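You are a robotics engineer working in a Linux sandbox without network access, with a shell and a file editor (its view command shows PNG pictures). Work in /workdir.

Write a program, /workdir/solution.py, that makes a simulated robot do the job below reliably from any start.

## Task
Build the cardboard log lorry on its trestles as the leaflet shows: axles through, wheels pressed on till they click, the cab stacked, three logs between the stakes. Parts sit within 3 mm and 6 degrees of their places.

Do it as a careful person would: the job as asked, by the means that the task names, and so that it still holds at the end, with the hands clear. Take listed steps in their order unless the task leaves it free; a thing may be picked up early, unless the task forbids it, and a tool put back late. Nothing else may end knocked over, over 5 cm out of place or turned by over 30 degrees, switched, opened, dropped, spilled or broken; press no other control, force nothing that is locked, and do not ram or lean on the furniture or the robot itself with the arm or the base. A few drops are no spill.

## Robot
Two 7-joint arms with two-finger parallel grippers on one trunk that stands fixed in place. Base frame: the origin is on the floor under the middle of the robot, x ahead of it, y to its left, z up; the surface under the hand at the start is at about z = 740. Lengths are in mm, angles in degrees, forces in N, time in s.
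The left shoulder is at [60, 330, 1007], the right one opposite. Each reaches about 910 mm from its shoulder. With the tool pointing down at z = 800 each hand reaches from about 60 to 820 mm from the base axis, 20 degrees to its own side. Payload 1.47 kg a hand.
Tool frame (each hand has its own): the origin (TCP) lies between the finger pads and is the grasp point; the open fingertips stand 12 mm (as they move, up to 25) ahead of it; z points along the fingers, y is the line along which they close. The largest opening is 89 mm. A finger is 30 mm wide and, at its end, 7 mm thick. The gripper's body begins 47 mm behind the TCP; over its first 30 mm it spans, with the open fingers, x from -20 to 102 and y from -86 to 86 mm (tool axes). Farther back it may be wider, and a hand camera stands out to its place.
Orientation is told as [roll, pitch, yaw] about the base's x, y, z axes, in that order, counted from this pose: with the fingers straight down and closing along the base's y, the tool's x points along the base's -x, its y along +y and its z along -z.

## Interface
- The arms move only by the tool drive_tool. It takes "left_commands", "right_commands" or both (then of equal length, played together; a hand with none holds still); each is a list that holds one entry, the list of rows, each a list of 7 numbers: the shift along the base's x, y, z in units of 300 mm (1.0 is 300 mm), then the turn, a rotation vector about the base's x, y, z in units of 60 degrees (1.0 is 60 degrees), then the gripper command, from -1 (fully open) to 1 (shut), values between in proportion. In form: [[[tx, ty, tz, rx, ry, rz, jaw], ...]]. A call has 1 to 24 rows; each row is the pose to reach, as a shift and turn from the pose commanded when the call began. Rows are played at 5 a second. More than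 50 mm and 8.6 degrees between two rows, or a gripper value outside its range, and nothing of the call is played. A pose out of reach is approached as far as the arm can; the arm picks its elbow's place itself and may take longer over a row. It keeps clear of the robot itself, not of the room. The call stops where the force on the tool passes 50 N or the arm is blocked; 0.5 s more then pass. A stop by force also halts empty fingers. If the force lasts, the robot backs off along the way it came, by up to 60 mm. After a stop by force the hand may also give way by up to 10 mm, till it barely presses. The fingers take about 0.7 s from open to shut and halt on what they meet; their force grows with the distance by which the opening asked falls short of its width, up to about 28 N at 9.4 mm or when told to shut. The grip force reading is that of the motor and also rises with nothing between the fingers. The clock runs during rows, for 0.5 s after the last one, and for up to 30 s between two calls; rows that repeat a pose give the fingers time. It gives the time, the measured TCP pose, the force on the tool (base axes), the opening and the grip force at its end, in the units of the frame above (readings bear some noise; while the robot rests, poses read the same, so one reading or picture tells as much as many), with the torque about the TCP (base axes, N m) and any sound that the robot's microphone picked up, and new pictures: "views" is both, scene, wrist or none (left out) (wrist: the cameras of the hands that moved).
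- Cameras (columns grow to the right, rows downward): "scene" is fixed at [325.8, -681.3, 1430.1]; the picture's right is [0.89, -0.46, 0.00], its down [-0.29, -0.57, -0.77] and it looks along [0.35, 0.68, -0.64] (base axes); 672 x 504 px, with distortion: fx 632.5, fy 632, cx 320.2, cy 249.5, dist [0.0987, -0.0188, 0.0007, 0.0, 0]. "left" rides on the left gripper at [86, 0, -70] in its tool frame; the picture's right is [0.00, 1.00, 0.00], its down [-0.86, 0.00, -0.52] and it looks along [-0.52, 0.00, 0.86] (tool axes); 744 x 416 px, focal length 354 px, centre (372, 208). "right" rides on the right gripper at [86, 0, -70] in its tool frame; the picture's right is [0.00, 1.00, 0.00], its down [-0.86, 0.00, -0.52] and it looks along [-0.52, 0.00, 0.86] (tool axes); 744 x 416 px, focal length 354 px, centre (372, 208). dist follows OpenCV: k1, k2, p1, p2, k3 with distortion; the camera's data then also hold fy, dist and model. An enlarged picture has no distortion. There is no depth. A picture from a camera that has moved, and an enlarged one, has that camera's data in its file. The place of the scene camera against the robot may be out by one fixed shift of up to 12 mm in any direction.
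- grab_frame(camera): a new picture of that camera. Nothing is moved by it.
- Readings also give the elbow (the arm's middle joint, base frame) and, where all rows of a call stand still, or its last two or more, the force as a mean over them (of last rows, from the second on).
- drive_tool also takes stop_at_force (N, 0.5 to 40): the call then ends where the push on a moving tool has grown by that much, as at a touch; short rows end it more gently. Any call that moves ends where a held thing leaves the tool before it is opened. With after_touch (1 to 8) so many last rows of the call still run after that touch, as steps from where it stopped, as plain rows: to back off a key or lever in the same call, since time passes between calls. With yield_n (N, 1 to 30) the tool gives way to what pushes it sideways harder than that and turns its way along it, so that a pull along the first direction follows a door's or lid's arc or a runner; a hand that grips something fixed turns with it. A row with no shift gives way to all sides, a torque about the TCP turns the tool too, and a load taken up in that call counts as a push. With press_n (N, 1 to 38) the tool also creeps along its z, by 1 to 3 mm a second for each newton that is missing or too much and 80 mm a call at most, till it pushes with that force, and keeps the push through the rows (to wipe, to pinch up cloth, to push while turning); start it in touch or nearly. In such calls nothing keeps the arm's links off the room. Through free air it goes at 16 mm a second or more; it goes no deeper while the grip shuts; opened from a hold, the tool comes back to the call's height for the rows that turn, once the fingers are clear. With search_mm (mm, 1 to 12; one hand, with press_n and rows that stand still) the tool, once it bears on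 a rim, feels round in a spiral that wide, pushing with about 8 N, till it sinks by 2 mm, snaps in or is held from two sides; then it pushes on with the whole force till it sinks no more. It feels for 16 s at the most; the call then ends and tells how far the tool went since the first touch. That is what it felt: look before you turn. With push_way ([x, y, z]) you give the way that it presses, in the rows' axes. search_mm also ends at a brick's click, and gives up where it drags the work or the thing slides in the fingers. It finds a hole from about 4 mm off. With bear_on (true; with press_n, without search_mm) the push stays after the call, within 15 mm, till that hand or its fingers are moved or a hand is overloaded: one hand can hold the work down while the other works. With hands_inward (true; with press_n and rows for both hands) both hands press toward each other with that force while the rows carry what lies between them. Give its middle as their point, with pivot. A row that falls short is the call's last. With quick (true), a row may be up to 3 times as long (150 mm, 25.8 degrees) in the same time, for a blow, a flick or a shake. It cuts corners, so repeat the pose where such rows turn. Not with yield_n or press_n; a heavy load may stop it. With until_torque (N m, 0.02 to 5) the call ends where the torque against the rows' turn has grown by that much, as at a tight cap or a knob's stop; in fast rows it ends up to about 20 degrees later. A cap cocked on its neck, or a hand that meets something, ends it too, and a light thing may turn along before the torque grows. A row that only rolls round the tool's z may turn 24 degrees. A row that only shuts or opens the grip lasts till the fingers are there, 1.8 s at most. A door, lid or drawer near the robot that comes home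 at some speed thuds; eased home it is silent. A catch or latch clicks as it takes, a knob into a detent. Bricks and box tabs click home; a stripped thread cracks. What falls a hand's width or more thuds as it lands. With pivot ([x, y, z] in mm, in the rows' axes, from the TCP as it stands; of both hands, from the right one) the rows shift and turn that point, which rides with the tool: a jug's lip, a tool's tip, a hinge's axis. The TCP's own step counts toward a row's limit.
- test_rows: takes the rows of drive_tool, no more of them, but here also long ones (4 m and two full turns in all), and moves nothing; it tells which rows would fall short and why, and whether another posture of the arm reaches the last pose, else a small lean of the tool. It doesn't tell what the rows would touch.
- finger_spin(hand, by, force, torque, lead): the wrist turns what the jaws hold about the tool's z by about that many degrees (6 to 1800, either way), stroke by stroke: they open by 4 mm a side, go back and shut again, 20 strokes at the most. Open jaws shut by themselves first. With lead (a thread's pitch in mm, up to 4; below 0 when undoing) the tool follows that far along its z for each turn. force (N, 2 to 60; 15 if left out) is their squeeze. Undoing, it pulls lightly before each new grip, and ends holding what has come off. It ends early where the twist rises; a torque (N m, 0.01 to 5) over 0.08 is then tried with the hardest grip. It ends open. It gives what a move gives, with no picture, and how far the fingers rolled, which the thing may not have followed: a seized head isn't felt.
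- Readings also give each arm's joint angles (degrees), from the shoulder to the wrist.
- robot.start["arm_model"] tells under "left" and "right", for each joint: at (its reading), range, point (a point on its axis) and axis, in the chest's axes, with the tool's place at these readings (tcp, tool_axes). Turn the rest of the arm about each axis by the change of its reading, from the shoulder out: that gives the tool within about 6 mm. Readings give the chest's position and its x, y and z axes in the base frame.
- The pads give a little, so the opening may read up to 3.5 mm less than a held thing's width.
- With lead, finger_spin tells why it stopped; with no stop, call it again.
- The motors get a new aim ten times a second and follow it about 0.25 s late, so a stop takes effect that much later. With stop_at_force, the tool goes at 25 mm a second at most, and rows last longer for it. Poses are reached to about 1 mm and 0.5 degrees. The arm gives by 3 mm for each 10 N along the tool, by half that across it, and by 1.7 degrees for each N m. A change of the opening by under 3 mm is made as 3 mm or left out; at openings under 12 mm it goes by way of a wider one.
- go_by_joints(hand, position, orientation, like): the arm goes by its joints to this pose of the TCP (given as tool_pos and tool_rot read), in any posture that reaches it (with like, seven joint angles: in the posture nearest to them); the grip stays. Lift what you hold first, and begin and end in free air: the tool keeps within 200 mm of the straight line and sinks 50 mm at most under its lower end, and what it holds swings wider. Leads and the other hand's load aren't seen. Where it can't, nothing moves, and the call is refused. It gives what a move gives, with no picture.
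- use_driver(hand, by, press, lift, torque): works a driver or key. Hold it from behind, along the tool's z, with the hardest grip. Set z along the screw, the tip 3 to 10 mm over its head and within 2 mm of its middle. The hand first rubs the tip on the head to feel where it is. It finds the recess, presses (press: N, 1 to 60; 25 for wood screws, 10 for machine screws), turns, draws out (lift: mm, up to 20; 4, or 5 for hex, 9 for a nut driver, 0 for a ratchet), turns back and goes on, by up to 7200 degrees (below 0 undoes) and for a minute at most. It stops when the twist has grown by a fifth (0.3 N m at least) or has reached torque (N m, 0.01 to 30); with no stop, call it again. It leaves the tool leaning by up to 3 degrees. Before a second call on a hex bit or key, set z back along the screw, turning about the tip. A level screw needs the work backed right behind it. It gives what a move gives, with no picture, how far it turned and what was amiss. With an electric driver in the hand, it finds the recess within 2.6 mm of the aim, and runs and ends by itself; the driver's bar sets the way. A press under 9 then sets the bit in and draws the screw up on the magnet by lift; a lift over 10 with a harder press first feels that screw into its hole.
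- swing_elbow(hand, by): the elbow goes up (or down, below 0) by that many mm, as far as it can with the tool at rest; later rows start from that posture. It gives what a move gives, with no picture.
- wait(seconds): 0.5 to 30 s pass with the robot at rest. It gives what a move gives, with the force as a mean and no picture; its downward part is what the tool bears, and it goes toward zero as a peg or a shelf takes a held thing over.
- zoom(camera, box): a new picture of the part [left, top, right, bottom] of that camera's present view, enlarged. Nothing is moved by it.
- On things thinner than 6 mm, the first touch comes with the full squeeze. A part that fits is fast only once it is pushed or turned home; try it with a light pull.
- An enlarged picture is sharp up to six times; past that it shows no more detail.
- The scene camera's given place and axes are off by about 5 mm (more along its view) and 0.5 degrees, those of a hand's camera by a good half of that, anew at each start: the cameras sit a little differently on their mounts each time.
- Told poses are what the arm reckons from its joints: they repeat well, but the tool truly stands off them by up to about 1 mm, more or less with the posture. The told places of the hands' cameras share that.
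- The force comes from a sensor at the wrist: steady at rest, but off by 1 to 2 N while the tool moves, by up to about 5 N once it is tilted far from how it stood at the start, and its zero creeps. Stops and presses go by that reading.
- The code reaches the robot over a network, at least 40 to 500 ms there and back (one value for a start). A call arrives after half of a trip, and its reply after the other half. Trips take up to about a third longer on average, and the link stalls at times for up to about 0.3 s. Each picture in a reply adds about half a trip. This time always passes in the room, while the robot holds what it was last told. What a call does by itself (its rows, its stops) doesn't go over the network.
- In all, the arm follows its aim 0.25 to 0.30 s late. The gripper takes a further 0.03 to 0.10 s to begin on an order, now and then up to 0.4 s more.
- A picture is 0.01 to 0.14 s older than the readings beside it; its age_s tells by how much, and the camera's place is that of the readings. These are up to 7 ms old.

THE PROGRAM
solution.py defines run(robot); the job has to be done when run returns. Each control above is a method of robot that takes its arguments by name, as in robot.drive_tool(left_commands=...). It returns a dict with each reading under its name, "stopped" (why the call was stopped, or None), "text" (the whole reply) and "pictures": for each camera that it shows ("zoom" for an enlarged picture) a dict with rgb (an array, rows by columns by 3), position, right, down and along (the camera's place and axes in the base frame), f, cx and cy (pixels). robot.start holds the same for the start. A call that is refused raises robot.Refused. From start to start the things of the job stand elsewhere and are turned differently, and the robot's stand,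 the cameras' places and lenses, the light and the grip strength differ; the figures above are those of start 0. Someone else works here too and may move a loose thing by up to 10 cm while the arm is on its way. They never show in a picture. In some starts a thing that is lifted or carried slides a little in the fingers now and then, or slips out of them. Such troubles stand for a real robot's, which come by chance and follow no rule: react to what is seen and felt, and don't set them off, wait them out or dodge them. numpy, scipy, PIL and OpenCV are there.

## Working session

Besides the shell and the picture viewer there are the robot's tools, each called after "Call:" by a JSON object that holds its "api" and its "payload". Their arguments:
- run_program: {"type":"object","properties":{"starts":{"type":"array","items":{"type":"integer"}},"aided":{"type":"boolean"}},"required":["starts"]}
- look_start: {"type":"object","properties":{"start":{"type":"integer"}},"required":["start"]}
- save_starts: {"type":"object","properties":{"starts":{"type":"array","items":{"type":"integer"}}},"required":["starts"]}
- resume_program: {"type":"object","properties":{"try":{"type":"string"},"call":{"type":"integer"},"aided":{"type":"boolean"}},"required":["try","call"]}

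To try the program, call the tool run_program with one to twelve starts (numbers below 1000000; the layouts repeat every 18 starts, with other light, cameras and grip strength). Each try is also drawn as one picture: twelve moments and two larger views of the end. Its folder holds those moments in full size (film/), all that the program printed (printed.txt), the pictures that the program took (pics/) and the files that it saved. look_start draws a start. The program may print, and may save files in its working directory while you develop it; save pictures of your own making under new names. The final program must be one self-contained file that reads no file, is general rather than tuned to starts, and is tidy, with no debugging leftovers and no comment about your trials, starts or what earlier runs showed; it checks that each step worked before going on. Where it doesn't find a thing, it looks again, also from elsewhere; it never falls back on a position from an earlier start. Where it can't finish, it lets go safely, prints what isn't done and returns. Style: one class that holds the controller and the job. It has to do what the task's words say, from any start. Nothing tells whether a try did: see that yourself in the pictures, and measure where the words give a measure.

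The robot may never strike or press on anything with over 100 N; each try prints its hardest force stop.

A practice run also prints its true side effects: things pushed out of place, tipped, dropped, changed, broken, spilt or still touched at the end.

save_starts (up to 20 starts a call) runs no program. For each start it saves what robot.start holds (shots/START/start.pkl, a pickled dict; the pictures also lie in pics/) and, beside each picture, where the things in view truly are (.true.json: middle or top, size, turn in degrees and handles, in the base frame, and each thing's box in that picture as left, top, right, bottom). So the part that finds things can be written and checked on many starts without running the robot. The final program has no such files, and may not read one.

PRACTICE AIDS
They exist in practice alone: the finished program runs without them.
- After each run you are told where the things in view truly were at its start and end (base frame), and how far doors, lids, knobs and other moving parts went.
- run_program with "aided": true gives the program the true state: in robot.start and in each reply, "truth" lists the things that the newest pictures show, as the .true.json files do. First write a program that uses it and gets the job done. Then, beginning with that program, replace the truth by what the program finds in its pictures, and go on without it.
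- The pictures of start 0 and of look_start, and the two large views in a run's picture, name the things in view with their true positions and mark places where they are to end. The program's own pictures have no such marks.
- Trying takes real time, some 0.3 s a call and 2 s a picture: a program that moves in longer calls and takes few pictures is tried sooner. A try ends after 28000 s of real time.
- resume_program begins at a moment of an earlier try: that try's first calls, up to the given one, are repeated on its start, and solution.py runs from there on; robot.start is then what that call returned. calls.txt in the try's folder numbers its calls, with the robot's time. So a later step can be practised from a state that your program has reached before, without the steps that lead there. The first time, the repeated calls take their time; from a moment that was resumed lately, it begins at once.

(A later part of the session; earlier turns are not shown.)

```bash
cd /workdir/dev && cat c_ctrl.py b_kit.py
```

```text
class LorryBuilder:
    """The controller of both arms, and the job."""

    def __init__(self, robot):
        self.robot = robot
        self.reply = robot.start
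        self.aim = {hand: self.told(hand) for hand in SIDE}           # commanded tool poses, base frame
        self.gap = dict.fromkeys(SIDE, WIDE_OPEN)                     # commanded openings
        self.load = dict.fromkeys(SIDE)                               # what each hand holds, and how
        self.mount, self.world = {}, {}                               # camera on the tool; mat in the base frame
        self.balance = {}                                             # colour gains of the hands' cameras
        self.chassis, self.parts, self.holders = None, [], []
        self.handled = set()                                          # kinds that may have left their holders
        self.doubted, self.balked = [], np.zeros((0, 4, 4))           # places and tool poses where picks failed
        self.clicks, self.cracks = 0, 0                               # sounds heard so far
        self.seats = leaflet_steps()

    # ------------------------------------------------------------------------------------------ readings

    def told(self, hand):
        """The tool's pose in the base frame, as the arm tells it."""
        frame = pose(self.reply[hand + "_tool_pos"])
        frame[:3, :3] = Rotation.from_euler("xyz", self.reply[hand + "_tool_rot"], degrees=True).as_matrix()
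        return frame @ DOWN

    def tool(self, hand):
        """The tool's pose on the mat, as that arm reckons it."""
        return inv(self.world[hand]) @ self.told(hand)

    def aimed(self, hand):
        return inv(self.world[hand]) @ self.aim[hand]

    def opening(self, hand):
        return self.reply[hand + "_grip_width"]

    def force(self, hand):
        return np.array(self.reply[hand + "_contact_force"]) @ self.world[hand][:3, :3]

    def holds(self, hand):
        """Whether the fingers still bear on their load."""
        load = self.load[hand]
        return self.reply[hand + "_grasp_force"] > 0.4 * load.force and self.opening(hand) > load.opening - 2.5

    # ------------------------------------------------------------------------------------------ room

    def things(self, *without):
        """The boxes of the chassis and of all parts at rest."""
        known = [part for part in [self.chassis] + self.parts if part is not None and part.state != "held"]
        return [solid for part in known if all(part is not other for other in without)
                for solid in part_boxes(part.kind, part.pose)]

    def obstacles(self, *without):
        return self.things(*without) + self.holders + SURROUNDINGS

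    def hand_and_load(self, hand, tool):
        load = self.load[hand]
        carried = part_boxes(load.part.kind, tool @ inv(load.grasp)) if load else []
        return hand_boxes(tool, max(self.opening(hand), self.gap[hand])) + carried

    def loose(self, *kinds):
        return [part for part in self.parts if part.state == "loose" and part.kind in kinds]

    # ------------------------------------------------------------------------------------------ moving

    def wrist(self, hand, tool):
        """For a tool pose: the last joint's angle from its end stop, and how far the arm is stretched."""
        tool = self.world[hand] @ tool
        arm = apply(tool, -WRIST[0] * Z) - SHOULDERS[hand]
        along = arm @ tool[:3, 2]
        stretch = np.hypot(norm(arm - along * tool[:3, 2]) - WRIST[1], along)
        return SIDE[hand] * (yaw_and_lean(tool)[0] - heading(arm)) % 360, stretch

    def reaches(self, hand, tool):
        twist, stretch = self.wrist(hand, tool)
        return 15 < twist < 345 and 210 < stretch < 630 and angle(tool[:3, 2], -Z) < 66

    def drive(self, paths, **options):
        """Play a path of tool poses for each hand named. Tells whether the call ran to its end."""
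        commands = {}
        for hand, path in paths.items():
            start, jaw = self.aim[hand], float(np.clip(1 - 2 * self.gap[hand] / WIDE_OPEN, -1, 1))
            rows = [self.world[hand] @ row for row in path]
            commands[hand + "_commands"] = [[[*map(float, (row[:3, 3] - start[:3, 3]) / 300),
                                              *map(float, turn_of(row @ inv(start)) / 60), jaw] for row in rows]]
        self.reply = self.robot.drive_tool(**commands, **options)
        heard = str(self.reply.get("heard"))
        self.clicks += "snap" in heard or "click" in heard
        self.cracks += "crack" in heard
        if self.reply["stopped"]:
            self.aim = {hand: self.told(hand) for hand in SIDE}
        else:
            self.aim.update({hand: self.world[hand] @ path[-1] for hand, path in paths.items()})
        return not self.reply["stopped"]

    def path(self, hand, stops, pace=40.0):
        """Rows from the commanded pose through the stops; the wrist turns the way that its joint allows."""
        rows = [self.aimed(hand)]
        twist = self.wrist(hand, rows[0])[0]
        twist += 360 * np.round((self.reply[hand + "_joint angles"][6] + 180 - twist) / 360)
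        for end in stops:
            start = rows[-1]
            (yaw, lean), (end_yaw, end_lean) = yaw_and_lean(start), yaw_and_lean(end)
            turn, way = (end_yaw - yaw + 180) % 360 - 180, (end - start)[:3, 3]
            if abs(turn) > 5 or norm(way[:2]) > 60:
                end_twist = self.wrist(hand, end)[0]
                turn += 360 * np.round((SIDE[hand] * (end_twist - twist) - turn) / 360)
                twist = end_twist
            count = int(np.ceil(max(norm(way) / pace, np.hypot(turn, norm(end_lean - lean)) / 7.5, 1)))
            rows += [tool_at(start[:3, 3] + way * k, yaw + turn * k, lean + (end_lean - lean) * k)
                     for k in np.arange(1, count + 1) / count]
        return rows[1:]

    def move(self, hand, *stops, pace=40.0, **options):
        rows = self.path(hand, stops, pace)
        return all(self.drive({hand: rows[k:k + 24]}, **options) for k in range(0, len(rows), 24))

    def lag(self, hand):
        """How far the commanded place lies from the tool."""
        return (self.aimed(hand) - self.tool(hand))[:3, 3]

    def steer(self, hand, goal, **options):
        """Move to the goal, allowing for how far the arm stands off its aim."""
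        return self.move(hand, moved(goal, self.lag(hand)), **options)

    def back_off(self, hand, *shifts, pace=12.0):
        """Move by these shifts, one after the other."""
        return self.move(hand, *(moved(self.aimed(hand), by) for by in np.cumsum(shifts, axis=0)), pace=pace)

    def grip(self, hand, opening):
        self.gap[hand] = opening
        self.drive({hand: [self.aimed(hand)]})

    def route(self, hand, goal):
        """The stops of a clear way to the goal: straight, or else up, over and down."""
        start = self.aimed(hand)
        cloud, boxes = skin(self.hand_and_load(hand, np.eye(4))), self.obstacles()

        def clear(rows):
            return all(gaps(apply(row, cloud), boxes).min() > 14 for row in rows)

        if clear([start] + self.path(hand, [goal], 15)):
            return [goal]
        for height in np.arange(max(start[2, 3], goal[2, 3]), 330, 20):
            stops = [moved(end, (height - end[2, 3]) * Z) for end in (start, goal)]
            if clear([row for row in self.path(hand, stops, 15) if row[2, 3] > height - 0.1]):
                return stops + [goal]
        return [moved(end, (330 - end[2, 3]) * Z) for end in (start, goal)] + [goal]

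    def travel(self, hand, goal, then=()):
        """Go through free air to the goal; the other hand makes way for that and for the poses `then`."""
        for attempt in range(3):
            if attempt == 2 and then:
                self.park(OTHER[hand])
                self.park(hand)
            stops = self.route(hand, goal)
            cloud = skin(self.hand_and_load(hand, np.eye(4)))
            other = self.hand_and_load(OTHER[hand], self.tool(OTHER[hand]))
            if any(gaps(apply(row, cloud), other).min() < 25 for row in self.path(hand, stops) + list(then)):
                self.park(OTHER[hand])
            self.move(hand, *stops)
            if norm(self.lag(hand)) > 1.6 or norm(turn_of(self.aim[hand] @ inv(self.told(hand)))) > 1:
                self.aim[hand] = self.told(hand)
            if self.load[hand] and not self.holds(hand):
                return False
            miss = inv(goal) @ self.tool(hand)
            if norm(miss[:3, 3]) < 3 and norm(turn_of(miss)) < 2:
                return True
        return False

    def winding(self, hand):
        """How far the upper arm is rolled from having the elbow on top; much of it brings joints to their stops."""
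        return abs(self.reply[hand + "_joint angles"][2])

    def park(self, hand):
        """Put the hand out of the way, with its elbow on top."""
        self.move(hand, *self.route(hand, tool_at((-90, SIDE[hand] * 310, 200), SIDE[hand] * 80)))
        if self.winding(hand) > 20 and self.tool(hand)[2, 3] > 190:
            joints = self.reply[hand + "_joint angles"]
            with suppress(self.robot.Refused):
                self.reply = self.robot.go_by_joints(hand=hand, position=(self.told(hand)[:3, 3] + 20 * Z).tolist(),
                                                     orientation=self.reply[hand + "_tool_rot"],
                                                     like=[0, 0, 0, joints[3], 0, 80, joints[6]])
        self.aim[hand] = self.told(hand)

    # ------------------------------------------------------------------------------------------ looking

    @staticmethod
    def told_camera(picture):
        frame = pose(picture["position"])
        frame[:3, :3] = Rotation.from_matrix(np.array([picture[k] for k in ("right", "down", "along")]).T).as_matrix()
        return frame

    @staticmethod
    def view_of(picture, balance, camera, blockers=()):
        return SimpleNamespace(rgb=picture["rgb"] * balance, pose=camera, f=picture["f"], range=np.inf, colours=None,
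                               centre=np.array([picture["cx"], picture["cy"]]), blockers=list(blockers))

    def blockers(self, hand):
        """The boxes of both hands that may hide things from this hand's camera."""
        return (finger_boxes(self.tool(hand), self.opening(hand), 1.0)
                + hand_boxes(self.tool(OTHER[hand]), self.opening(OTHER[hand]), 1.0))

    def look(self, hand, doubt=1.5):
        """A picture from the hand, located on the grid; this also corrects where the arm reckons the mat."""
        picture = self.robot.grab_frame(camera=hand)["pictures"][hand]
        if hand not in self.balance:
            self.balance[hand] = balance_of(picture)
        view = self.view_of(picture, self.balance[hand], self.tool(hand) @ self.mount[hand],
                            self.blockers(hand) + self.things())
        view.hand, view.colours = hand, colours_of(view.rgb)
        if locate(view, doubt):
            self.world[hand] = self.told(hand) @ self.mount[hand] @ inv(view.pose)
        view.blockers = self.blockers(hand)
        return view

    def zoom(self, view, points, margin):
        """An enlarged picture of those points, from where the view was taken."""
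        points = points[in_picture(view, points)]
        if len(points) == 0:
            return view
        pixels, depth = project(view, points)
        size = np.array(view.rgb.shape[1::-1], float)
        low, high = pixels.min(axis=0), pixels.max(axis=0)
        share = max(((high - low + 2 * margin * view.f / depth.mean()) / size).max(), 1 / 6)
        if share > 0.7:
            return view
        half = size / 2 * share
        middle = np.clip((low + high) / 2, half, size - half)
        reply = self.robot.zoom(camera=view.hand, box=[float(v) for v in (*(middle - half), *(middle + half))])
        return self.view_of(reply["pictures"]["zoom"], self.balance[view.hand], view.pose, view.blockers)

    def close_ups(self, views, part, margin=6.0):
        """Enlarged pictures of the part; the cameras must still be where the views were taken."""
        others = self.things(part)
        return [self.zoom(view, visible_outline(view, part.kind, part.pose, others)[0], margin) for view in views]

    def find_mat(self):
        """Place the mat roughly from the first pictures; with too little of it in them, look from higher up."""
        guess = pose((560, 0, TABLE_TOP + MAT_THICKNESS))
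        self.world = dict.fromkeys(SIDE, guess)
        pictures = list(self.robot.start["pictures"].values())
        for hand in SIDE:
            self.mount[hand] = inv(self.told(hand)) @ self.told_camera(self.robot.start["pictures"][hand])
        for attempt in range(3):
            views = [self.view_of(each, balance_of(each), inv(guess) @ self.told_camera(each)) for each in pictures]
            place, score = mat_place(views, 240, np.arange(-45, 45.1, 1.5))
            if score > 0.6:
                self.world = dict.fromkeys(SIDE, guess @ place)
                return
            for hand in SIDE:
                self.move(hand, tool_at((-200 + 80 * attempt, SIDE[hand] * 250, 400), SIDE[hand] * 15))
                pictures.append(self.robot.grab_frame(camera=hand)["pictures"][hand])
        raise RuntimeError("the mat was not found")

    def round_about(self, hand, centre, yaws):
        """Tool poses from which the camera looks at the place from several sides, drawn in to the arm's reach."""
        inward = unit((apply(inv(self.world[hand]), SHOULDERS[hand]) - [*centre[:2], 0]) * [1, 1, 0])
        for yaw in yaws:
            ideal = tool_at((*centre[:2], 185), SIDE[hand] * yaw) @ pose(95 * X)
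            tools = [moved(ideal, k * inward, np.cross(inward, Z) * max(k, 0) / 8)
                     for k in (0, 15, -20, 30, -40, 45, 60, 90, -80)]
            yield from [tool for tool in tools if self.reaches(hand, tool)][:1]

    def calibrate(self, hand):
        """Look over the hand's half of the mat, and find from that how its camera truly sits on it."""
        told_mount, samples, views = self.mount[hand], [], []
        for tool, doubt in zip(self.round_about(hand, (-10, SIDE[hand] * 190), (15, 65, 160, 255)), (8, 4, 3, 3)):
            self.travel(hand, tool)
            views.append(self.look(hand, doubt))
            samples.append((self.told(hand), views[-1].pose))
            world = self.world[hand]

            def misfit(x):
                mat, mount = moved(world, x[:3], x[3:6]), moved(told_mount, x[6:9], x[9:])
                errors = [inv(told) @ mat @ camera @ inv(mount) for told, camera in samples]
                return np.concatenate([np.r_[error[:3, 3] / 0.4, turn_of(error) / 0.08] for error in errors]
                                      + [x[6:9] / 4, x[9:] / 0.4, [(mat[2, 3] - TABLE_TOP - MAT_THICKNESS) / 0.8]])

            x = least_squares(misfit, np.zeros(12)).x
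            self.mount[hand] = moved(told_mount, x[6:9], x[9:])
            self.world[hand] = self.told(hand) @ self.mount[hand] @ inv(views[-1].pose)
        self.mount[hand] = moved(self.mount[hand], -jaw_middle(views, self.mount[hand], self.opening(hand)) * Y)
        self.world[hand] = self.told(hand) @ self.mount[hand] @ inv(views[-1].pose)
        return views

    # ------------------------------------------------------------------------------------------ finding parts

    def take_stock(self, views):
        """Forget the loose parts that are no longer where they were, and find those that are missing."""
        if self.missing("chassis"):
            for frame in find(views, "chassis", 1, []):
                self.chassis = SimpleNamespace(kind="chassis", pose=frame, state="fitted")
        for part in self.loose(*KIT):
            (score,), points = likeness(views, part.kind, part.pose, np.zeros((1, 3)), 1.5, self.things(part))
            if points > 120 and score < 0.4:
                self.forget(part)
        for kind in filter(self.missing, KIT):
            supports = self.things() + self.holders if kind in self.handled else []
            for frame in find(views, kind, self.missing(kind), self.things(), supports, self.doubted):
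                if kind == "wheel" and frame[1, 1] > frame[2, 1]:      # the face toward the chassis is the inner one
                    frame = frame @ HALF_TURN
                self.parts.append(SimpleNamespace(kind=kind, pose=frame, home=frame, state="loose"))
                if kind not in self.handled:
                    self.holders += holder_boxes(kind, frame)

    def missing(self, kind):
        if kind == "chassis":
            return self.chassis is None
        return KIT[kind] - sum(part.kind == kind for part in self.parts)

    def forget(self, part):
        self.parts = [other for other in self.parts if other is not part]

    def look_round(self, hand, centre):
        """Views of a place from four sides."""
        self.gap[hand], views = WIDE_OPEN, []
        self.park(OTHER[hand])
        for tool in self.round_about(hand, centre, (35, 110, 185, 260)):
            self.travel(hand, tool)
            views.append(self.look(hand))
        return views

    def search(self, kind, near):
        """Look for a missing part: round the place given, then over both halves of the mat and its middle."""
        side = np.sign(near[1]) or 1.0
        for centre in (np.clip(near[:2], (-60, -250), (40, 250)), (-10, side * 200), (-10, -side * 200), (0, 0)):
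            self.take_stock(self.look_round("left" if centre[1] > 0 else "right", centre))
            if not self.missing(kind):
                return

    def survey(self):
        """Find the mat, calibrate both cameras on it, and find the chassis and the parts."""
        self.find_mat()
        views = []
        if self.winding("left") > 20:
            self.park("left")
        for hand in SIDE:
            self.park(OTHER[hand])
            views += self.calibrate(hand)
        self.take_stock(views)
        if self.missing("chassis"):
            self.search("chassis", np.zeros(3))
        if self.missing("chassis"):
            raise RuntimeError("the chassis was not found")

    def refit(self, views, part, spread):
        """Fit a part at rest to the views. Tells whether it is there."""
        found, share, count = fit(views, part.kind, part.pose, spread, others=self.things(part),
                                  reaches=(3, 2, 1.2, 0.7, 0.5))
        if share < 0.5 or count < 15:
            return False
        part.pose = found
        return True

    def refit_chassis(self, views):
        """Follow the chassis, which can slide on its trestles, with all that sits on it. Tells whether it was seen."""
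        before, best = self.chassis.pose, (None, 0.5)
        others = [solid for part in self.parts for solid in part_boxes(part.kind, part.pose)]
        for across in (0, -5, 5, -10, 10):
            guess = pose(before[:3, 3] * [1, 1, 0] + across * Y, heading(before[:3, 0]) * Z)
            found, share, count = fit(views, "chassis", guess, (1, 2, 0.2, 0.15, 0.15, 1), others=others,
                                      reaches=(4, 3, 2, 1.2, 0.7, 0.5))
            if share > best[1] and count > 40:
                best = (found, share)
            if best[1] > 0.72:
                break
        if best[0] is None:
            return False
        for part in [self.chassis] + self.parts:
            if part.state == "fitted":
                part.pose = best[0] @ inv(before) @ part.pose
        return True

    def vantage(self, hand, kind, frame, poses, near, marks, vain):
        """A tool pose like `near` from which this hand sees the marks and a part that the other hand holds.

        It is clear of the other hand at all of its `poses`, and unlike those that were tried in `vain`.
        """
        holder, target = OTHER[hand], apply(frame, centre_of(kind))
        taken = [hand_boxes(tool, self.opening(holder)) for tool in poses]
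        cloud, things, obstacles = skin(hand_boxes(np.eye(4), WIDE_OPEN)), self.things(), self.obstacles()
        across = np.eye(3) - np.outer(frame[:3, 1], frame[:3, 1]) * (kind in ("axle", *RODS))
        first = unit(across @ (apply(poses[0], self.mount[holder][:3, 3]) - target))
        best = (-np.inf, None)
        for yaw, slope, distance in lattice(np.arange(0, 360, 10), (28, 40, 52), (250, 330)):
            ahead = apply(pose(turn=yaw * Z), X)
            eye = target + distance * (np.sin(np.radians(slope)) * Z - np.cos(np.radians(slope)) * ahead)
            tool = tool_at(eye, yaw, (52 - slope) * np.cross(ahead, Z)) @ pose(-self.mount[hand][:3, 3])
            if (SIDE[hand] * (eye - target)[1] < 50 or not self.reaches(hand, tool) or hidden(marks, eye, things).any()
                    or any(norm((tool - other)[:3, 3]) < 90 for other in vain)):
                continue
            points = apply(frame, outline(kind, apply(inv(frame), eye))[:, :3])
            in_sight = np.sum(~hidden(points, eye, taken[0] + things))
            parallax = norm(np.cross(first, unit(across @ (eye - target))))
            score = (np.log(1 + in_sight * parallax) - distance / 1000 - norm((tool - near)[:3, 3]) / 1500
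                     - abs(self.wrist(hand, tool)[0] - self.wrist(hand, near)[0]) / 400)
            if score > best[0]:
                points = apply(tool, cloud)
                if gaps(points, sum(taken, [])).min() > 45 and gaps(points, obstacles).min() > 25:
                    best = (score, tool)
        return best[1]

    def measure(self, hand):
        """Find with both cameras how the load sits in the fingers. Returns the views if that succeeds."""
        load = self.load[hand]
        part, views = load.part, [self.look(each) for each in SIDE]
        tool = self.tool(hand)
        part.pose = tool @ inv(load.grasp)
        squash = max(1 - self.opening(hand) / load.width, 0) * (part.kind in ("wheel", "axle"))
        close_ups = self.close_ups(views, part, 12)
        found, share, count = fit_held(close_ups, part.kind, part.pose, tool, self.things(), squash)
        if share < (0.5 if part.kind == "wheel" else 0.68) or count < 35:
            return None
        part.pose, load.grasp, load.sighted = found, inv(found) @ tool, True
        return views if self.refit_chassis(views) else None


# ---------------------------------------------------------------------------------------------- the kit

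def leaflet_steps():
    """The parts' seats in the leaflet's order, in the chassis' frame.

    A part comes in from the side `way`, meets the lorry `mouth` mm before its seat, is past all rims `lead` mm
    farther on, and is let go the first of `shorts` before its seat that leaves the fingers room.
    """
    def seat(name, kind, place, way, mouth, shorts, turn=(0, 0, 0)):
        return SimpleNamespace(name=name, kind=kind, pose=pose(place, turn), way=way, mouth=mouth, shorts=shorts,
                               lead=5 + (AXLE_TIP - SHOULDER) * (kind == "axle"), part=None, done=False)

    ends = list(zip(("front", "rear"), BORE_X))
    seats = [seat(end + " axle", "axle", (x, WHEEL_Y, BORE_Z), Y, AXLE_TIP + DECK_HALF[1] - WHEEL_Y, (10, 14, 20))
             for end, x in ends]
    seats += [seat(end + " wheel", "wheel", (x, -WHEEL_Y, BORE_Z), -Y, AXLE_TIP - SHOULDER, (6, 8), 180 * Z)
              for end, x in ends]
    seats[2].axle, seats[3].axle = seats[:2]
    top = DECK_TOP
    for kind, (_, _, _, height) in BLOCKS.items():
        seats.append(seat(kind, kind, (DOWEL_X, 0, top), Z, DOWEL_TOP - top, (0.5, 2, 4)))
        top += height
    seats += [seat(f"stake {k + 1}", "stake", (x, y, DECK_TOP - SOCKET_DEPTH + RODS["stake"][1]), Z, SOCKET_DEPTH,
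                   (1.5, 3), 90 * X) for k, (x, y) in enumerate(SOCKETS)]
    stake_tops = DECK_TOP - SOCKET_DEPTH + 2 * RODS["stake"][1]
    for k, (y, rise) in enumerate(((-10.3, 10.0), (10.3, 10.0), (0.0, 27.1))):
        seats.append(seat(f"log {k + 1}", "log", (LOG_X, y, DECK_TOP + rise), Z, stake_tops + 10 - DECK_TOP - rise,
                          (0.5, 2, 4, 6, 9, 13), 90 * Z))
    return seats


def holder_boxes(kind, frame):
    """The chocks, cradle or stand that keeps a part as it is laid out."""
    ground = pose(frame[:3, 3] * [1, 1, 0], heading(level(kind, frame)[:3, 0]) * Z)
    upright = abs(frame[2, 1]) > 0.1
    if kind == "stake" and upright:
        return [box(ground, (-13, -13, 0), (13, 13, STAND_TOP))]
    if kind == "log" and not upright:
        return [box(ground, (-16, s * 30, 0), (16, s * 44, 14)) for s in (-1, 1)]
    if kind == "roof" and frame[2, 3] > 4:
        return [box(ground, (-20, -26, 0), (20, 26, 8))]
    if kind in ("wheel", "axle") and not upright:
        chocks, prop = box(ground, (-23, -13, 0), (23, 13, 6)), box(ground, (-11, -59, 0), (11, -48, 27))
        return [chocks, prop] if kind == "axle" else [chocks]
    return []


def level(kind, frame):
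    """A round part's pose, rolled about its axis till its x is level."""
    if kind in BLOCKS:
        return frame
    axis = frame[:3, 1]
    side = unit(np.cross(axis, Z if abs(axis[2]) < 0.95 else Y))
    out = frame.copy()
    out[:3, :3] = np.column_stack([side, axis, np.cross(side, axis)])
    return out


def symmetries(kind):
    """The turns that leave a part looking the same."""
    flips = [np.eye(4)] + [HALF_TURN] * (kind not in ("bonnet", "axle", "wheel"))
    return [flip @ pose(turn=roll * Y) for flip in flips for roll in ([0] if kind in BLOCKS else range(0, 360, 10))]


def grasps(kind):
    """The ways to hold a part: the tool's pose in the part's frame, the width held, and a cost.

    The costly ones serve for parts that lie awkwardly.
    """
    def hold(point, yaw, lean, width, across=0.0, cost=0.0):
        """The fingers' end edge passes through the point, `across` from its middle toward the camera."""
        tool = tool_at(point, yaw, -lean * (X if yaw % 180 else -Y))
        return tool @ pose((-across, 0, -fingertip(width))), width, cost

    if kind in BLOCKS:
        front, rear, half, height = BLOCKS[kind]
        middle, ways = np.array([(front + rear) / 2, 0, height]), []
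        for lean, across, cost in ((0, 0, 0), (0, -8, 2), (0, 8, 2), (-20, 0, 5), (20, 0, 5),
                                   (-45, 0, 30), (45, 0, 30)):
            for yaw in (0, 90, 180, 270):
                width = rear - front if yaw % 180 else 2 * half
                to_edge = (half - 8) * Y if yaw % 180 else (rear - front - 16) / 2 * X
                point = middle + int(lean / 45) * to_edge - min(8 if abs(lean) == 45 else 11, height - 2.5) * Z
                ways.append(hold(point, yaw, lean, width, across, cost))
        return ways
    if kind == "log":
        return [hold((0, y, -4), 90, lean, 20, 0, cost)
                for y, lean, cost in ((0, 0, 0), (12, 0, 8), (42, 0, 20), (42, 45, 25))]
    if kind == "stake":
        return ([hold(11 * Y, 90, 90, 6)] + [hold(12 * Y, yaw, lean, 6, 0, 2) for yaw in (90, 270) for lean in (70, 50)]
                + [hold((0, 17, -1.8), yaw, lean, 6, across, 12)
                   for yaw, across in ((90, -15), (270, 15)) for lean in (30, 45)]
                + [hold((0, y, -1.8), 90, 0, 6, 0, 20) for y in (0, 25)])
    tyre = [hold((0, y, z), 90, lean, 2 * TYRE, 15, cost)
            for y, z, lean, cost in ((-9, 7.5, 45, 0), (-7.5, 8, 60, 6), (-5, 6, 45, 9))]
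    if kind == "wheel":
        return tyre + [hold(-4 * Z, yaw, 0, width, 0, 20) for yaw, width in ((90, 2 * TYRE), (0, 2 * WHEEL_HALF))]
    return tyre + [hold((0, -34, -6), yaw, lean, 8, 0, 20) for yaw in (90, 270) for lean in (0, -45)]


def pusher(hub):
    """The shut tool with its fingers' rounded edge on the outer face of a wheel at that pose."""
    return hub @ tool_at((HUB_FACE - 1) * Y, 90, -35 * X) @ pose((-15, 0, -fingertip(0)))


def offset(kind, part, goal):
    """How far (mm, degrees) a part is from the goal."""
    if kind in BLOCKS:
        turn = min(norm(turn_of(inv(goal) @ part @ same)) for same in symmetries(kind))
    else:
        turn = min(angle(part[:3, :3] @ same[:3, 1], goal[:3, 1]) for same in symmetries(kind))
    return norm(part[:3, 3] - goal[:3, 3]), turn
```

```bash
cd /workdir/dev && sed -n 1,380p a_geom.py
```

```text
"""Build the cardboard log lorry on its trestles.

All places are in the frame of the cutting mat: origin in the middle of its top, x along its short
side (away from the robot), z up. Every hand picture is located on the mat's printed grid, and parts
are located by fitting their outlines to the pictures. Poses are 4 x 4 matrices; mm, degrees, N.
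"""
from contextlib import suppress
from types import SimpleNamespace

import cv2
import numpy as np
from scipy.ndimage import gaussian_filter1d, maximum_filter
from scipy.optimize import least_squares
from scipy.spatial.transform import Rotation

X, Y, Z = np.eye(3)
DOWN = np.diag([-1.0, 1.0, -1.0, 1.0])
HALF_TURN = np.diag([-1.0, -1.0, 1.0, 1.0])
SIDE = {"left": 1, "right": -1}
OTHER = {"left": "right", "right": "left"}

SHOULDERS = {"left": np.array([60.0, 330.0, 1007.0]), "right": np.array([60.0, -330.0, 1007.0])}
WRIST = (247.0, 76.0)          # the wrist's centre: behind the TCP, and beside the tool's axis
GIVE = 0.3                     # the least by which an arm gives way, mm per N
WIDE_OPEN = 89.0
TOUCH, FIRM = 4.0, 8.0         # forces at which careful moves stop
HARDEST_PRESS = 38.0
AWKWARD = 70.0                 # the cost of a plan beyond which other ways are looked for
HOVER = 12.0                   # how far before the lorry a part is sighted in
# Where a part that meets a rim is tried next: distance from the first aim, and direction.
PECKS = ([(0, 0)] + [(1.2, turn) for turn in (0, 180, 90, 270)]
         + [(2.1, turn) for turn in (45, 225, 135, 315, 0, 180, 90, 270)])

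TABLE_TOP, MAT_THICKNESS, MAT_HALF, GRID = 740.0, 8.0, np.array([150.0, 350.0]), 20.0
STAND_TOP = 12.5

# The chassis' origin lies at mat level under its middle, with x toward the lorry's rear.
DECK_TOP, DECK_HALF = 44.8, (100.0, 30.0)
BORE_X, BORE_Z = (-62.0, 62.0), 23.75
DOWEL_X, DOWEL_Y, DOWEL_TOP = -52.0, 14.0, 95.8
SOCKETS, SOCKET_DEPTH = [(4.0, 23.8), (72.0, 23.8), (4.0, -23.8), (72.0, -23.8)], 12.0
LOG_X = 38.0
# Wheels and axles have their origin in the wheel's middle and their outer face toward +y.
TYRE, WHEEL_HALF, HUB, HUB_FACE, WHEEL_Y = 21.9, 8.7, 11.0, 9.05, 39.6
SHOULDER, AXLE_TIP, AXLE_SAG = 70.2, 87.0, 0.95          # its own wheel tips an axle in the bore by that angle
# Cab blocks have their origin on the underside between the holes: front, rear, half width, height.
BLOCKS = {"bonnet": (-46.0, 22.0, 28.0, 22.4), "window": (-20.0, 20.0, 26.0, 20.2), "roof": (-22.0, 22.0, 28.0, 9.0)}
# Stakes and logs have their origin in the middle and lie along y: radius, half length.
RODS = {"stake": (3.0, 25.0), "log": (10.0, 55.0)}
KIT = {"bonnet": 1, "roof": 1, "window": 1, "log": 3, "axle": 2, "wheel": 2, "stake": 4}
# By how much the fingers are told to close under a part's width; card gives, and cracks in a hard grip.
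SQUEEZE = {"bonnet": 5.0, "window": 5.0, "roof": 5.0, "log": 3.5, "stake": 10.0, "wheel": 8.0, "axle": 8.0}

# The mat's hue in white light, and the kit's colours in a picture that is balanced on the mat.
MAT_HUE = np.array([0.49, 1.0, 1.09], np.float32)
TEAL, SHADE, BLUE, RED, WOOD, BROWN, WHITE, BLACK, YELLOW = range(9)
PALETTE = np.array([(60, 135, 140), (28, 60, 66), (54, 91, 110), (190, 65, 60), (180, 168, 116), (135, 112, 76),
                    (216, 240, 226), (38, 43, 46), (130, 130, 40)], np.float32)
MAIN_COLOUR = {"chassis": WOOD, "bonnet": RED, "window": WOOD, "roof": WHITE, "log": BROWN, "stake": WOOD,
               "wheel": BLACK, "axle": BLACK}
# What an outline looks like: a change of colour, the rim of a dark hole, a thin light line.
EDGE, HOLE, LINE = range(3)


# ---------------------------------------------------------------------------------------------- poses

def pose(place=(0, 0, 0), turn=(0, 0, 0)):
    """The pose with that origin and rotation vector."""
    out = np.eye(4)
    out[:3, :3] = cv2.Rodrigues(np.radians(np.array(turn, float)))[0]
    out[:3, 3] = place
    return out


def inv(frame):
    return np.linalg.inv(frame)


def apply(frame, points):
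    return np.asarray(points, float) @ frame[:3, :3].T + frame[:3, 3]


def turn_of(frame):
    return Rotation.from_matrix(frame[:3, :3]).as_rotvec(degrees=True)


def heading(vector):
    return np.degrees(np.arctan2(vector[1], vector[0]))


def norm(vectors):
    return np.linalg.norm(vectors, axis=-1)


def unit(vectors):
    return vectors / np.maximum(norm(vectors), 1e-9)[..., None]


def angle(a, b):
    return np.degrees(np.arccos(np.clip(unit(a) @ unit(b), -1, 1)))


def swing(a, b):
    """The shortest rotation vector that takes direction a to direction b."""
    return unit(np.cross(a, b)) * angle(a, b)


def moved(frame, shift=(0, 0, 0), turn=(0, 0, 0)):
    """The frame, shifted and turned about its own origin; both are given in the outer axes."""
    out = pose(turn=turn) @ frame
    out[:3, 3] = frame[:3, 3] + shift
    return out


def tool_at(place, yaw=0.0, lean=(0, 0, 0)):
    """The tool pointing down at that place, yawed and then leant by a rotation vector."""
    return pose(place, lean) @ pose(turn=yaw * Z) @ DOWN


def yaw_and_lean(tool):
    """The reverse of `tool_at`."""
    lean = swing(-Z, tool[:3, 2])
    return heading((pose(turn=-lean) @ tool @ DOWN)[:3, 0]), lean


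def fingertip(opening):
    """How far the fingertips stand ahead of the TCP; the linkage carries them forward as they shut."""
    return np.sqrt(55.0 ** 2 - ((opening - 18.0) / 2) ** 2) - 29.8


def lattice(*axes):
    return np.stack(np.meshgrid(*axes, indexing="ij"), axis=-1).reshape(-1, len(axes))


# ---------------------------------------------------------------------------------------------- solids
# A box is (pose, low corner, high corner).

def box(frame, low, high):
    return frame, np.minimum(low, high).astype(float), np.maximum(low, high).astype(float)


def part_boxes(kind, frame):
    """The room that a part takes; the chassis comes with its trestles and dowels."""
    if kind == "chassis":
        return ([box(frame, (-DECK_HALF[0], -DECK_HALF[1], 32), (*DECK_HALF, DECK_TOP))]
                + [box(frame, (x - 9, -DECK_HALF[1], 14), (x + 9, DECK_HALF[1], 32)) for x in BORE_X]
                + [box(frame, (s * 18, -35, 0), (s * 33, 35, 38)) for s in (-1, 1)]
                + [box(frame, (DOWEL_X - 3, s * DOWEL_Y - 3, DECK_TOP), (DOWEL_X + 3, s * DOWEL_Y + 3, DOWEL_TOP))
                   for s in (-1, 1)])
    if kind in BLOCKS:
        front, rear, half, height = BLOCKS[kind]
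        return [box(frame, (front, -half, 0), (rear, half, height))]
    if kind in RODS:
        radius, half = RODS[kind]
        return [box(frame, (-radius, -half, -radius), (radius, half, radius))]
    wheel = box(frame, (-TYRE, -WHEEL_HALF, -TYRE), (TYRE, WHEEL_HALF, TYRE))
    return [wheel, box(frame, (-4, -AXLE_TIP, -4), (4, 0, 4))] if kind == "axle" else [wheel]


def finger_boxes(tool, opening, margin=0.0):
    tip, gap = fingertip(opening), opening / 2
    return [box(tool, (-half - margin, s * (gap + inner - margin / 2), z0),
                (half + margin, s * (gap + outer + margin), z1 + margin))
            for s in (-1, 1)
            for inner, outer, z0, z1, half in ((0, 7.5, tip - 12, tip, 15), (0, 13, tip - 40, tip - 12, 15),
                                               (2, 30, tip - 70, tip - 40, 17))]


def hand_boxes(tool, opening, margin=0.0):
    """The fingers, the gripper's body, its camera, the box on its far side, and the wrist."""
    return finger_boxes(tool, opening, margin) + [
        box(tool, (-22, -86, -77), (22, 86, -47)), box(tool, (22, -50, -95), (102, 50, -47)),
        box(tool, (-72, -30, -145), (0, 30, -95)), box(tool, (-46, -60, -300), (46, 60, -77))]


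def skin(boxes):
    """Points all over the boxes, closer together on small ones."""
    clouds = []
    for frame, low, high in boxes:
        spacing = np.clip(np.sort(high - low)[1] / 3.5, 4, 25)
        points = lattice(*(np.linspace(a, b, int(np.ceil((b - a) / spacing)) + 1) for a, b in zip(low, high)))
        clouds.append(apply(frame, points[((points == low) | (points == high)).any(axis=1)]))
    return np.vstack(clouds)


def distances(points, boxes):
    """Each point's distance from the nearest box; below zero inside one."""
    out = np.full(points.shape[:-1], np.inf)
    for frame, low, high in boxes:
        beyond = abs((points - frame[:3, 3]) @ frame[:3, :3] - (low + high) / 2) - (high - low) / 2
        out = np.minimum(out, norm(np.maximum(beyond, 0)) + np.minimum(beyond.max(axis=-1), 0))
    return out


def gaps(points, boxes):
    """For each box, its distance from the nearest point; far ones are only estimated."""
    middle, out = points.mean(axis=0), []
    radius = norm(points - middle).max()
    for solid in boxes:
        rough = distances(middle, [solid]) - radius
        out.append(rough if rough > 50 else distances(points, [solid]).min())
    return np.array(out)


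def hidden(points, eye, boxes):
    """Which points have one of the boxes between them and the eye."""
    if not boxes:
        return np.zeros(len(points), bool)
    frames, low, high = (np.array(column) for column in zip(*boxes))
    start = (eye - frames[:, None, :3, 3]) @ frames[:, :3, :3]
    way = (points - eye) @ frames[:, :3, :3]
    way[abs(way) < 1e-9] = 1e-9
    a, b = (low[:, None] - start) / way, (high[:, None] - start) / way
    enter, leave = np.minimum(a, b).max(axis=2), np.maximum(a, b).min(axis=2)
    return ((enter < leave) & (leave > 0) & (enter < 0.99)).any(axis=0)


def middle_of(kind):
    _, low, high = part_boxes(kind, np.eye(4))[0]
    return (low + high) / 2


def centre_of(kind):
    """Like `middle_of`, but for an axle the middle of its whole length."""
    return middle_of(kind) - (AXLE_TIP - WHEEL_HALF) / 2 * Y * (kind == "axle")


# The mat, the table, and the room behind the mat in which the leaflet leans.
SURROUNDINGS = [box(np.eye(4), (*-MAT_HALF, -50), (*MAT_HALF, 0)),
                box(np.eye(4), (-900, -900, -90), (900, 900, -MAT_THICKNESS)),
                box(pose((MAT_HALF[0] + 55, 0, 0), 20 * Y), (0, -500, 0), (300, 500, 320))]


# ---------------------------------------------------------------------------------------------- outlines
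# An outline is an array of rows: point (3), tangent (3), outward direction (3), look, colour inside.

def trace(points, tangents, outward, look, colour):
    return np.column_stack([*np.broadcast_arrays(points, tangents, outward), np.tile([look, colour], (len(points), 1))])


def line(start, end, outward, colour, count):
    start, end = np.array(start, float), np.array(end, float)
    return trace(np.linspace(start, end, count), unit(end - start), outward, EDGE, colour)


def ring(centre, axis, radius, colour, count, look=EDGE):
    steps = np.linspace(0, 2 * np.pi, count, endpoint=False)[:, None]
    across = np.cross(axis, X)
    radial, tangents = np.cos(steps) * X + np.sin(steps) * across, np.cos(steps) * across - np.sin(steps) * X
    return trace(centre + radius * radial, tangents, -radial if look == HOLE else radial, look, colour)


def flanks(start, end, radius, eye, colour, count):
    """The two sides of a cylinder as the eye sees them."""
    axis = unit(end - start)
    to_eye = eye - start - axis * ((eye - start) @ axis)
    share = min(radius / max(norm(to_eye), 1e-9), 0.99)
    sides = [share * unit(to_eye) + s * np.sqrt(1 - share ** 2) * np.cross(axis, unit(to_eye)) for s in (-1, 1)]
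    return np.vstack([line(start + radius * side, end + radius * side, side, colour, count) for side in sides])


def rod_end(centre, axis, radius, eye, colour, count, chamfer=(0.0, 0.0)):
    """The outer contour of a cylinder's end, or its whole face if that is chamfered; the axis points out of it."""
    to_eye = unit(eye - centre)
    if -axis @ to_eye * np.hypot(*chamfer) > chamfer[1]:
        rows = ring(centre - chamfer[1] * axis, axis, radius, colour, count)
    else:
        rows = ring(centre, axis, radius - chamfer[0], colour, count)
    if chamfer[0] and axis @ to_eye > 0.4:
        return rows
    away = rows[:, 6:9] @ unit(to_eye - axis * (axis @ to_eye)) * np.sign(axis @ to_eye)
    rows[:, 6:9] += axis
    return rows[away < (-0.6 if chamfer[0] else -0.2)]


def rim(x0, x1, half, z, colour, spacing):
    """A level rectangle without its rounded corners."""
    nx, ny = int((x1 - x0) / spacing), int(2 * half / spacing)
    return np.vstack([line((x0 + 4, s * half, z), (x1 - 4, s * half, z), s * Y, colour, nx) for s in (-1, 1)]
                     + [line((x, 4 - half, z), (x, half - 4, z), s * X, colour, ny) for x, s in ((x0, -1), (x1, 1))])


def grid_outline():
    """The mat's printed lines, without their crossings."""
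    reach = MAT_HALF - 12
    rows = []
    for across, along in ((0, 1), (1, 0)):
        steps = np.arange(-MAT_HALF[along], MAT_HALF[along], 4.0) + 2
        for at in np.arange(GRID - MAT_HALF[across], reach[across], GRID):
            points = at * np.eye(3)[across] + steps[abs(steps) < reach[along], None] * np.eye(3)[along]
            clear = abs(points[:, along] % GRID - GRID / 2) > 1
            rows.append(trace(points[clear], np.eye(3)[along], np.eye(3)[across], LINE, TEAL))
    return np.vstack(rows)


GRID_OUTLINE = grid_outline()


def chassis_outline(eye):
    rows = [rim(-DECK_HALF[0], DECK_HALF[0], DECK_HALF[1], DECK_TOP, WOOD, 3.0)]
    rows += [ring(np.array([x, y, DECK_TOP]), Z, 3.1, WOOD, 16, HOLE) for x, y in SOCKETS]
    feet = [np.array([DOWEL_X, s * DOWEL_Y, DECK_TOP]) for s in (-1, 1)]
    return np.vstack(rows + [flanks(foot + 20 * Z, foot + 47 * Z, 3.0, eye, WOOD, 10) for foot in feet])


def block_outline(kind, eye):
    front, rear, half, height = BLOCKS[kind]
    rows = []
    for z, out in ((height, Z), (0.0, -Z)):
        edges = rim(front, rear, half, z, MAIN_COLOUR[kind], 2.5)
        if unit(eye - z * Z) @ out > 0.15:
            rows.append(edges)
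            rows += [ring(np.array([0, s * DOWEL_Y, z]), Z, 3.3, MAIN_COLOUR[kind], 20, HOLE) for s in (-1, 1)]
        elif kind != "roof":
            edges = edges[(unit(eye - edges[:, :3]) * edges[:, 6:9]).sum(axis=1) > 0.2][::2]
            edges[:, 6:9], edges[:, 10] = out, BLUE if kind == "window" else RED
            rows.append(edges)
    return np.vstack(rows + [np.zeros((0, 11))])


def wheel_outline(kind, eye):
    rows = [flanks(-7 * Y, 7 * Y, TYRE - 0.4, eye, BLACK, 4)]
    rows += [rod_end(s * WHEEL_HALF * Y, s * Y, TYRE, eye, BLACK, 48) for s in (-1, 1)]
    face = np.sign(eye[1]) * HUB_FACE * Y
    if unit(eye - face)[1] * np.sign(eye[1]) > 0.1:
        rows.append(ring(face, Y, HUB, YELLOW, 36))
        if kind == "wheel":
            rows.append(ring(face, Y, 2.65, YELLOW, 12, HOLE))
    if kind == "axle":
        shaft = np.vstack([flanks(-(WHEEL_HALF + 8) * Y, (2 - SHOULDER) * Y, 4.0, eye, WOOD, 24),
                           flanks(-(SHOULDER + 3) * Y, (2.5 - AXLE_TIP) * Y, 2.5, eye, WOOD, 10),
                           rod_end(-AXLE_TIP * Y, -Y, 2.5, eye, WOOD, 24, (1.1, 1.7))])
        rows.append(shaft[~hidden(shaft[:, :3], eye, part_boxes("wheel", np.eye(4)))])
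    return np.vstack(rows)


def outline(kind, eye):
    """The edges of a part that an eye (given in the part's frame) can see."""
    if kind == "mat":
        return GRID_OUTLINE
    if kind == "chassis":
        return chassis_outline(eye)
    if kind in BLOCKS:
        return block_outline(kind, eye)
    if kind not in RODS:
        return wheel_outline(kind, eye)
    (radius, half), colour = RODS[kind], MAIN_COLOUR[kind]
    chamfer = (0.9, 1.7) if kind == "stake" else (0.0, 0.0)
    return np.vstack([flanks((3 - half) * Y, (half - 3) * Y, radius, eye, colour, 22)]
                     + [rod_end(s * half * Y, s * Y, radius, eye, colour, 24, chamfer) for s in (-1, 1)])


# ---------------------------------------------------------------------------------------------- pictures
# A view holds a picture (rgb, colours), its camera's pose, focal length (f) and centre, the distance up to
# which it is used (range), and the boxes of the hands (blockers).

def project(view, points):
    """Pixels and depths of points."""
    local = (np.asarray(points, float) - view.pose[:3, 3]) @ view.pose[:3, :3]
    return local[..., :2] / np.maximum(local[..., 2:], 1.0) * view.f + view.centre, local[..., 2]


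def sample(image, pixels, method=cv2.INTER_LINEAR):
    pixels = pixels.astype(np.float32)
    return cv2.remap(image, pixels[..., 0], pixels[..., 1], method, borderMode=cv2.BORDER_REPLICATE)


def in_picture(view, points, margin=3):
    pixels, depth = project(view, points)
    size = np.array(view.rgb.shape[1::-1])
    inside = (pixels > margin).all(axis=-1) & (pixels < size - 1 - margin).all(axis=-1)
    return inside & (depth > 20) & (norm(points - view.pose[:3, 3]) < view.range)


def is_mat(rgb):
    r, g, b = np.moveaxis(rgb, -1, 0)
    return (g > 1.2 * r) & (b > 1.2 * r) & (b < 1.3 * g) & (g > 35)


def balance_of(picture):
```

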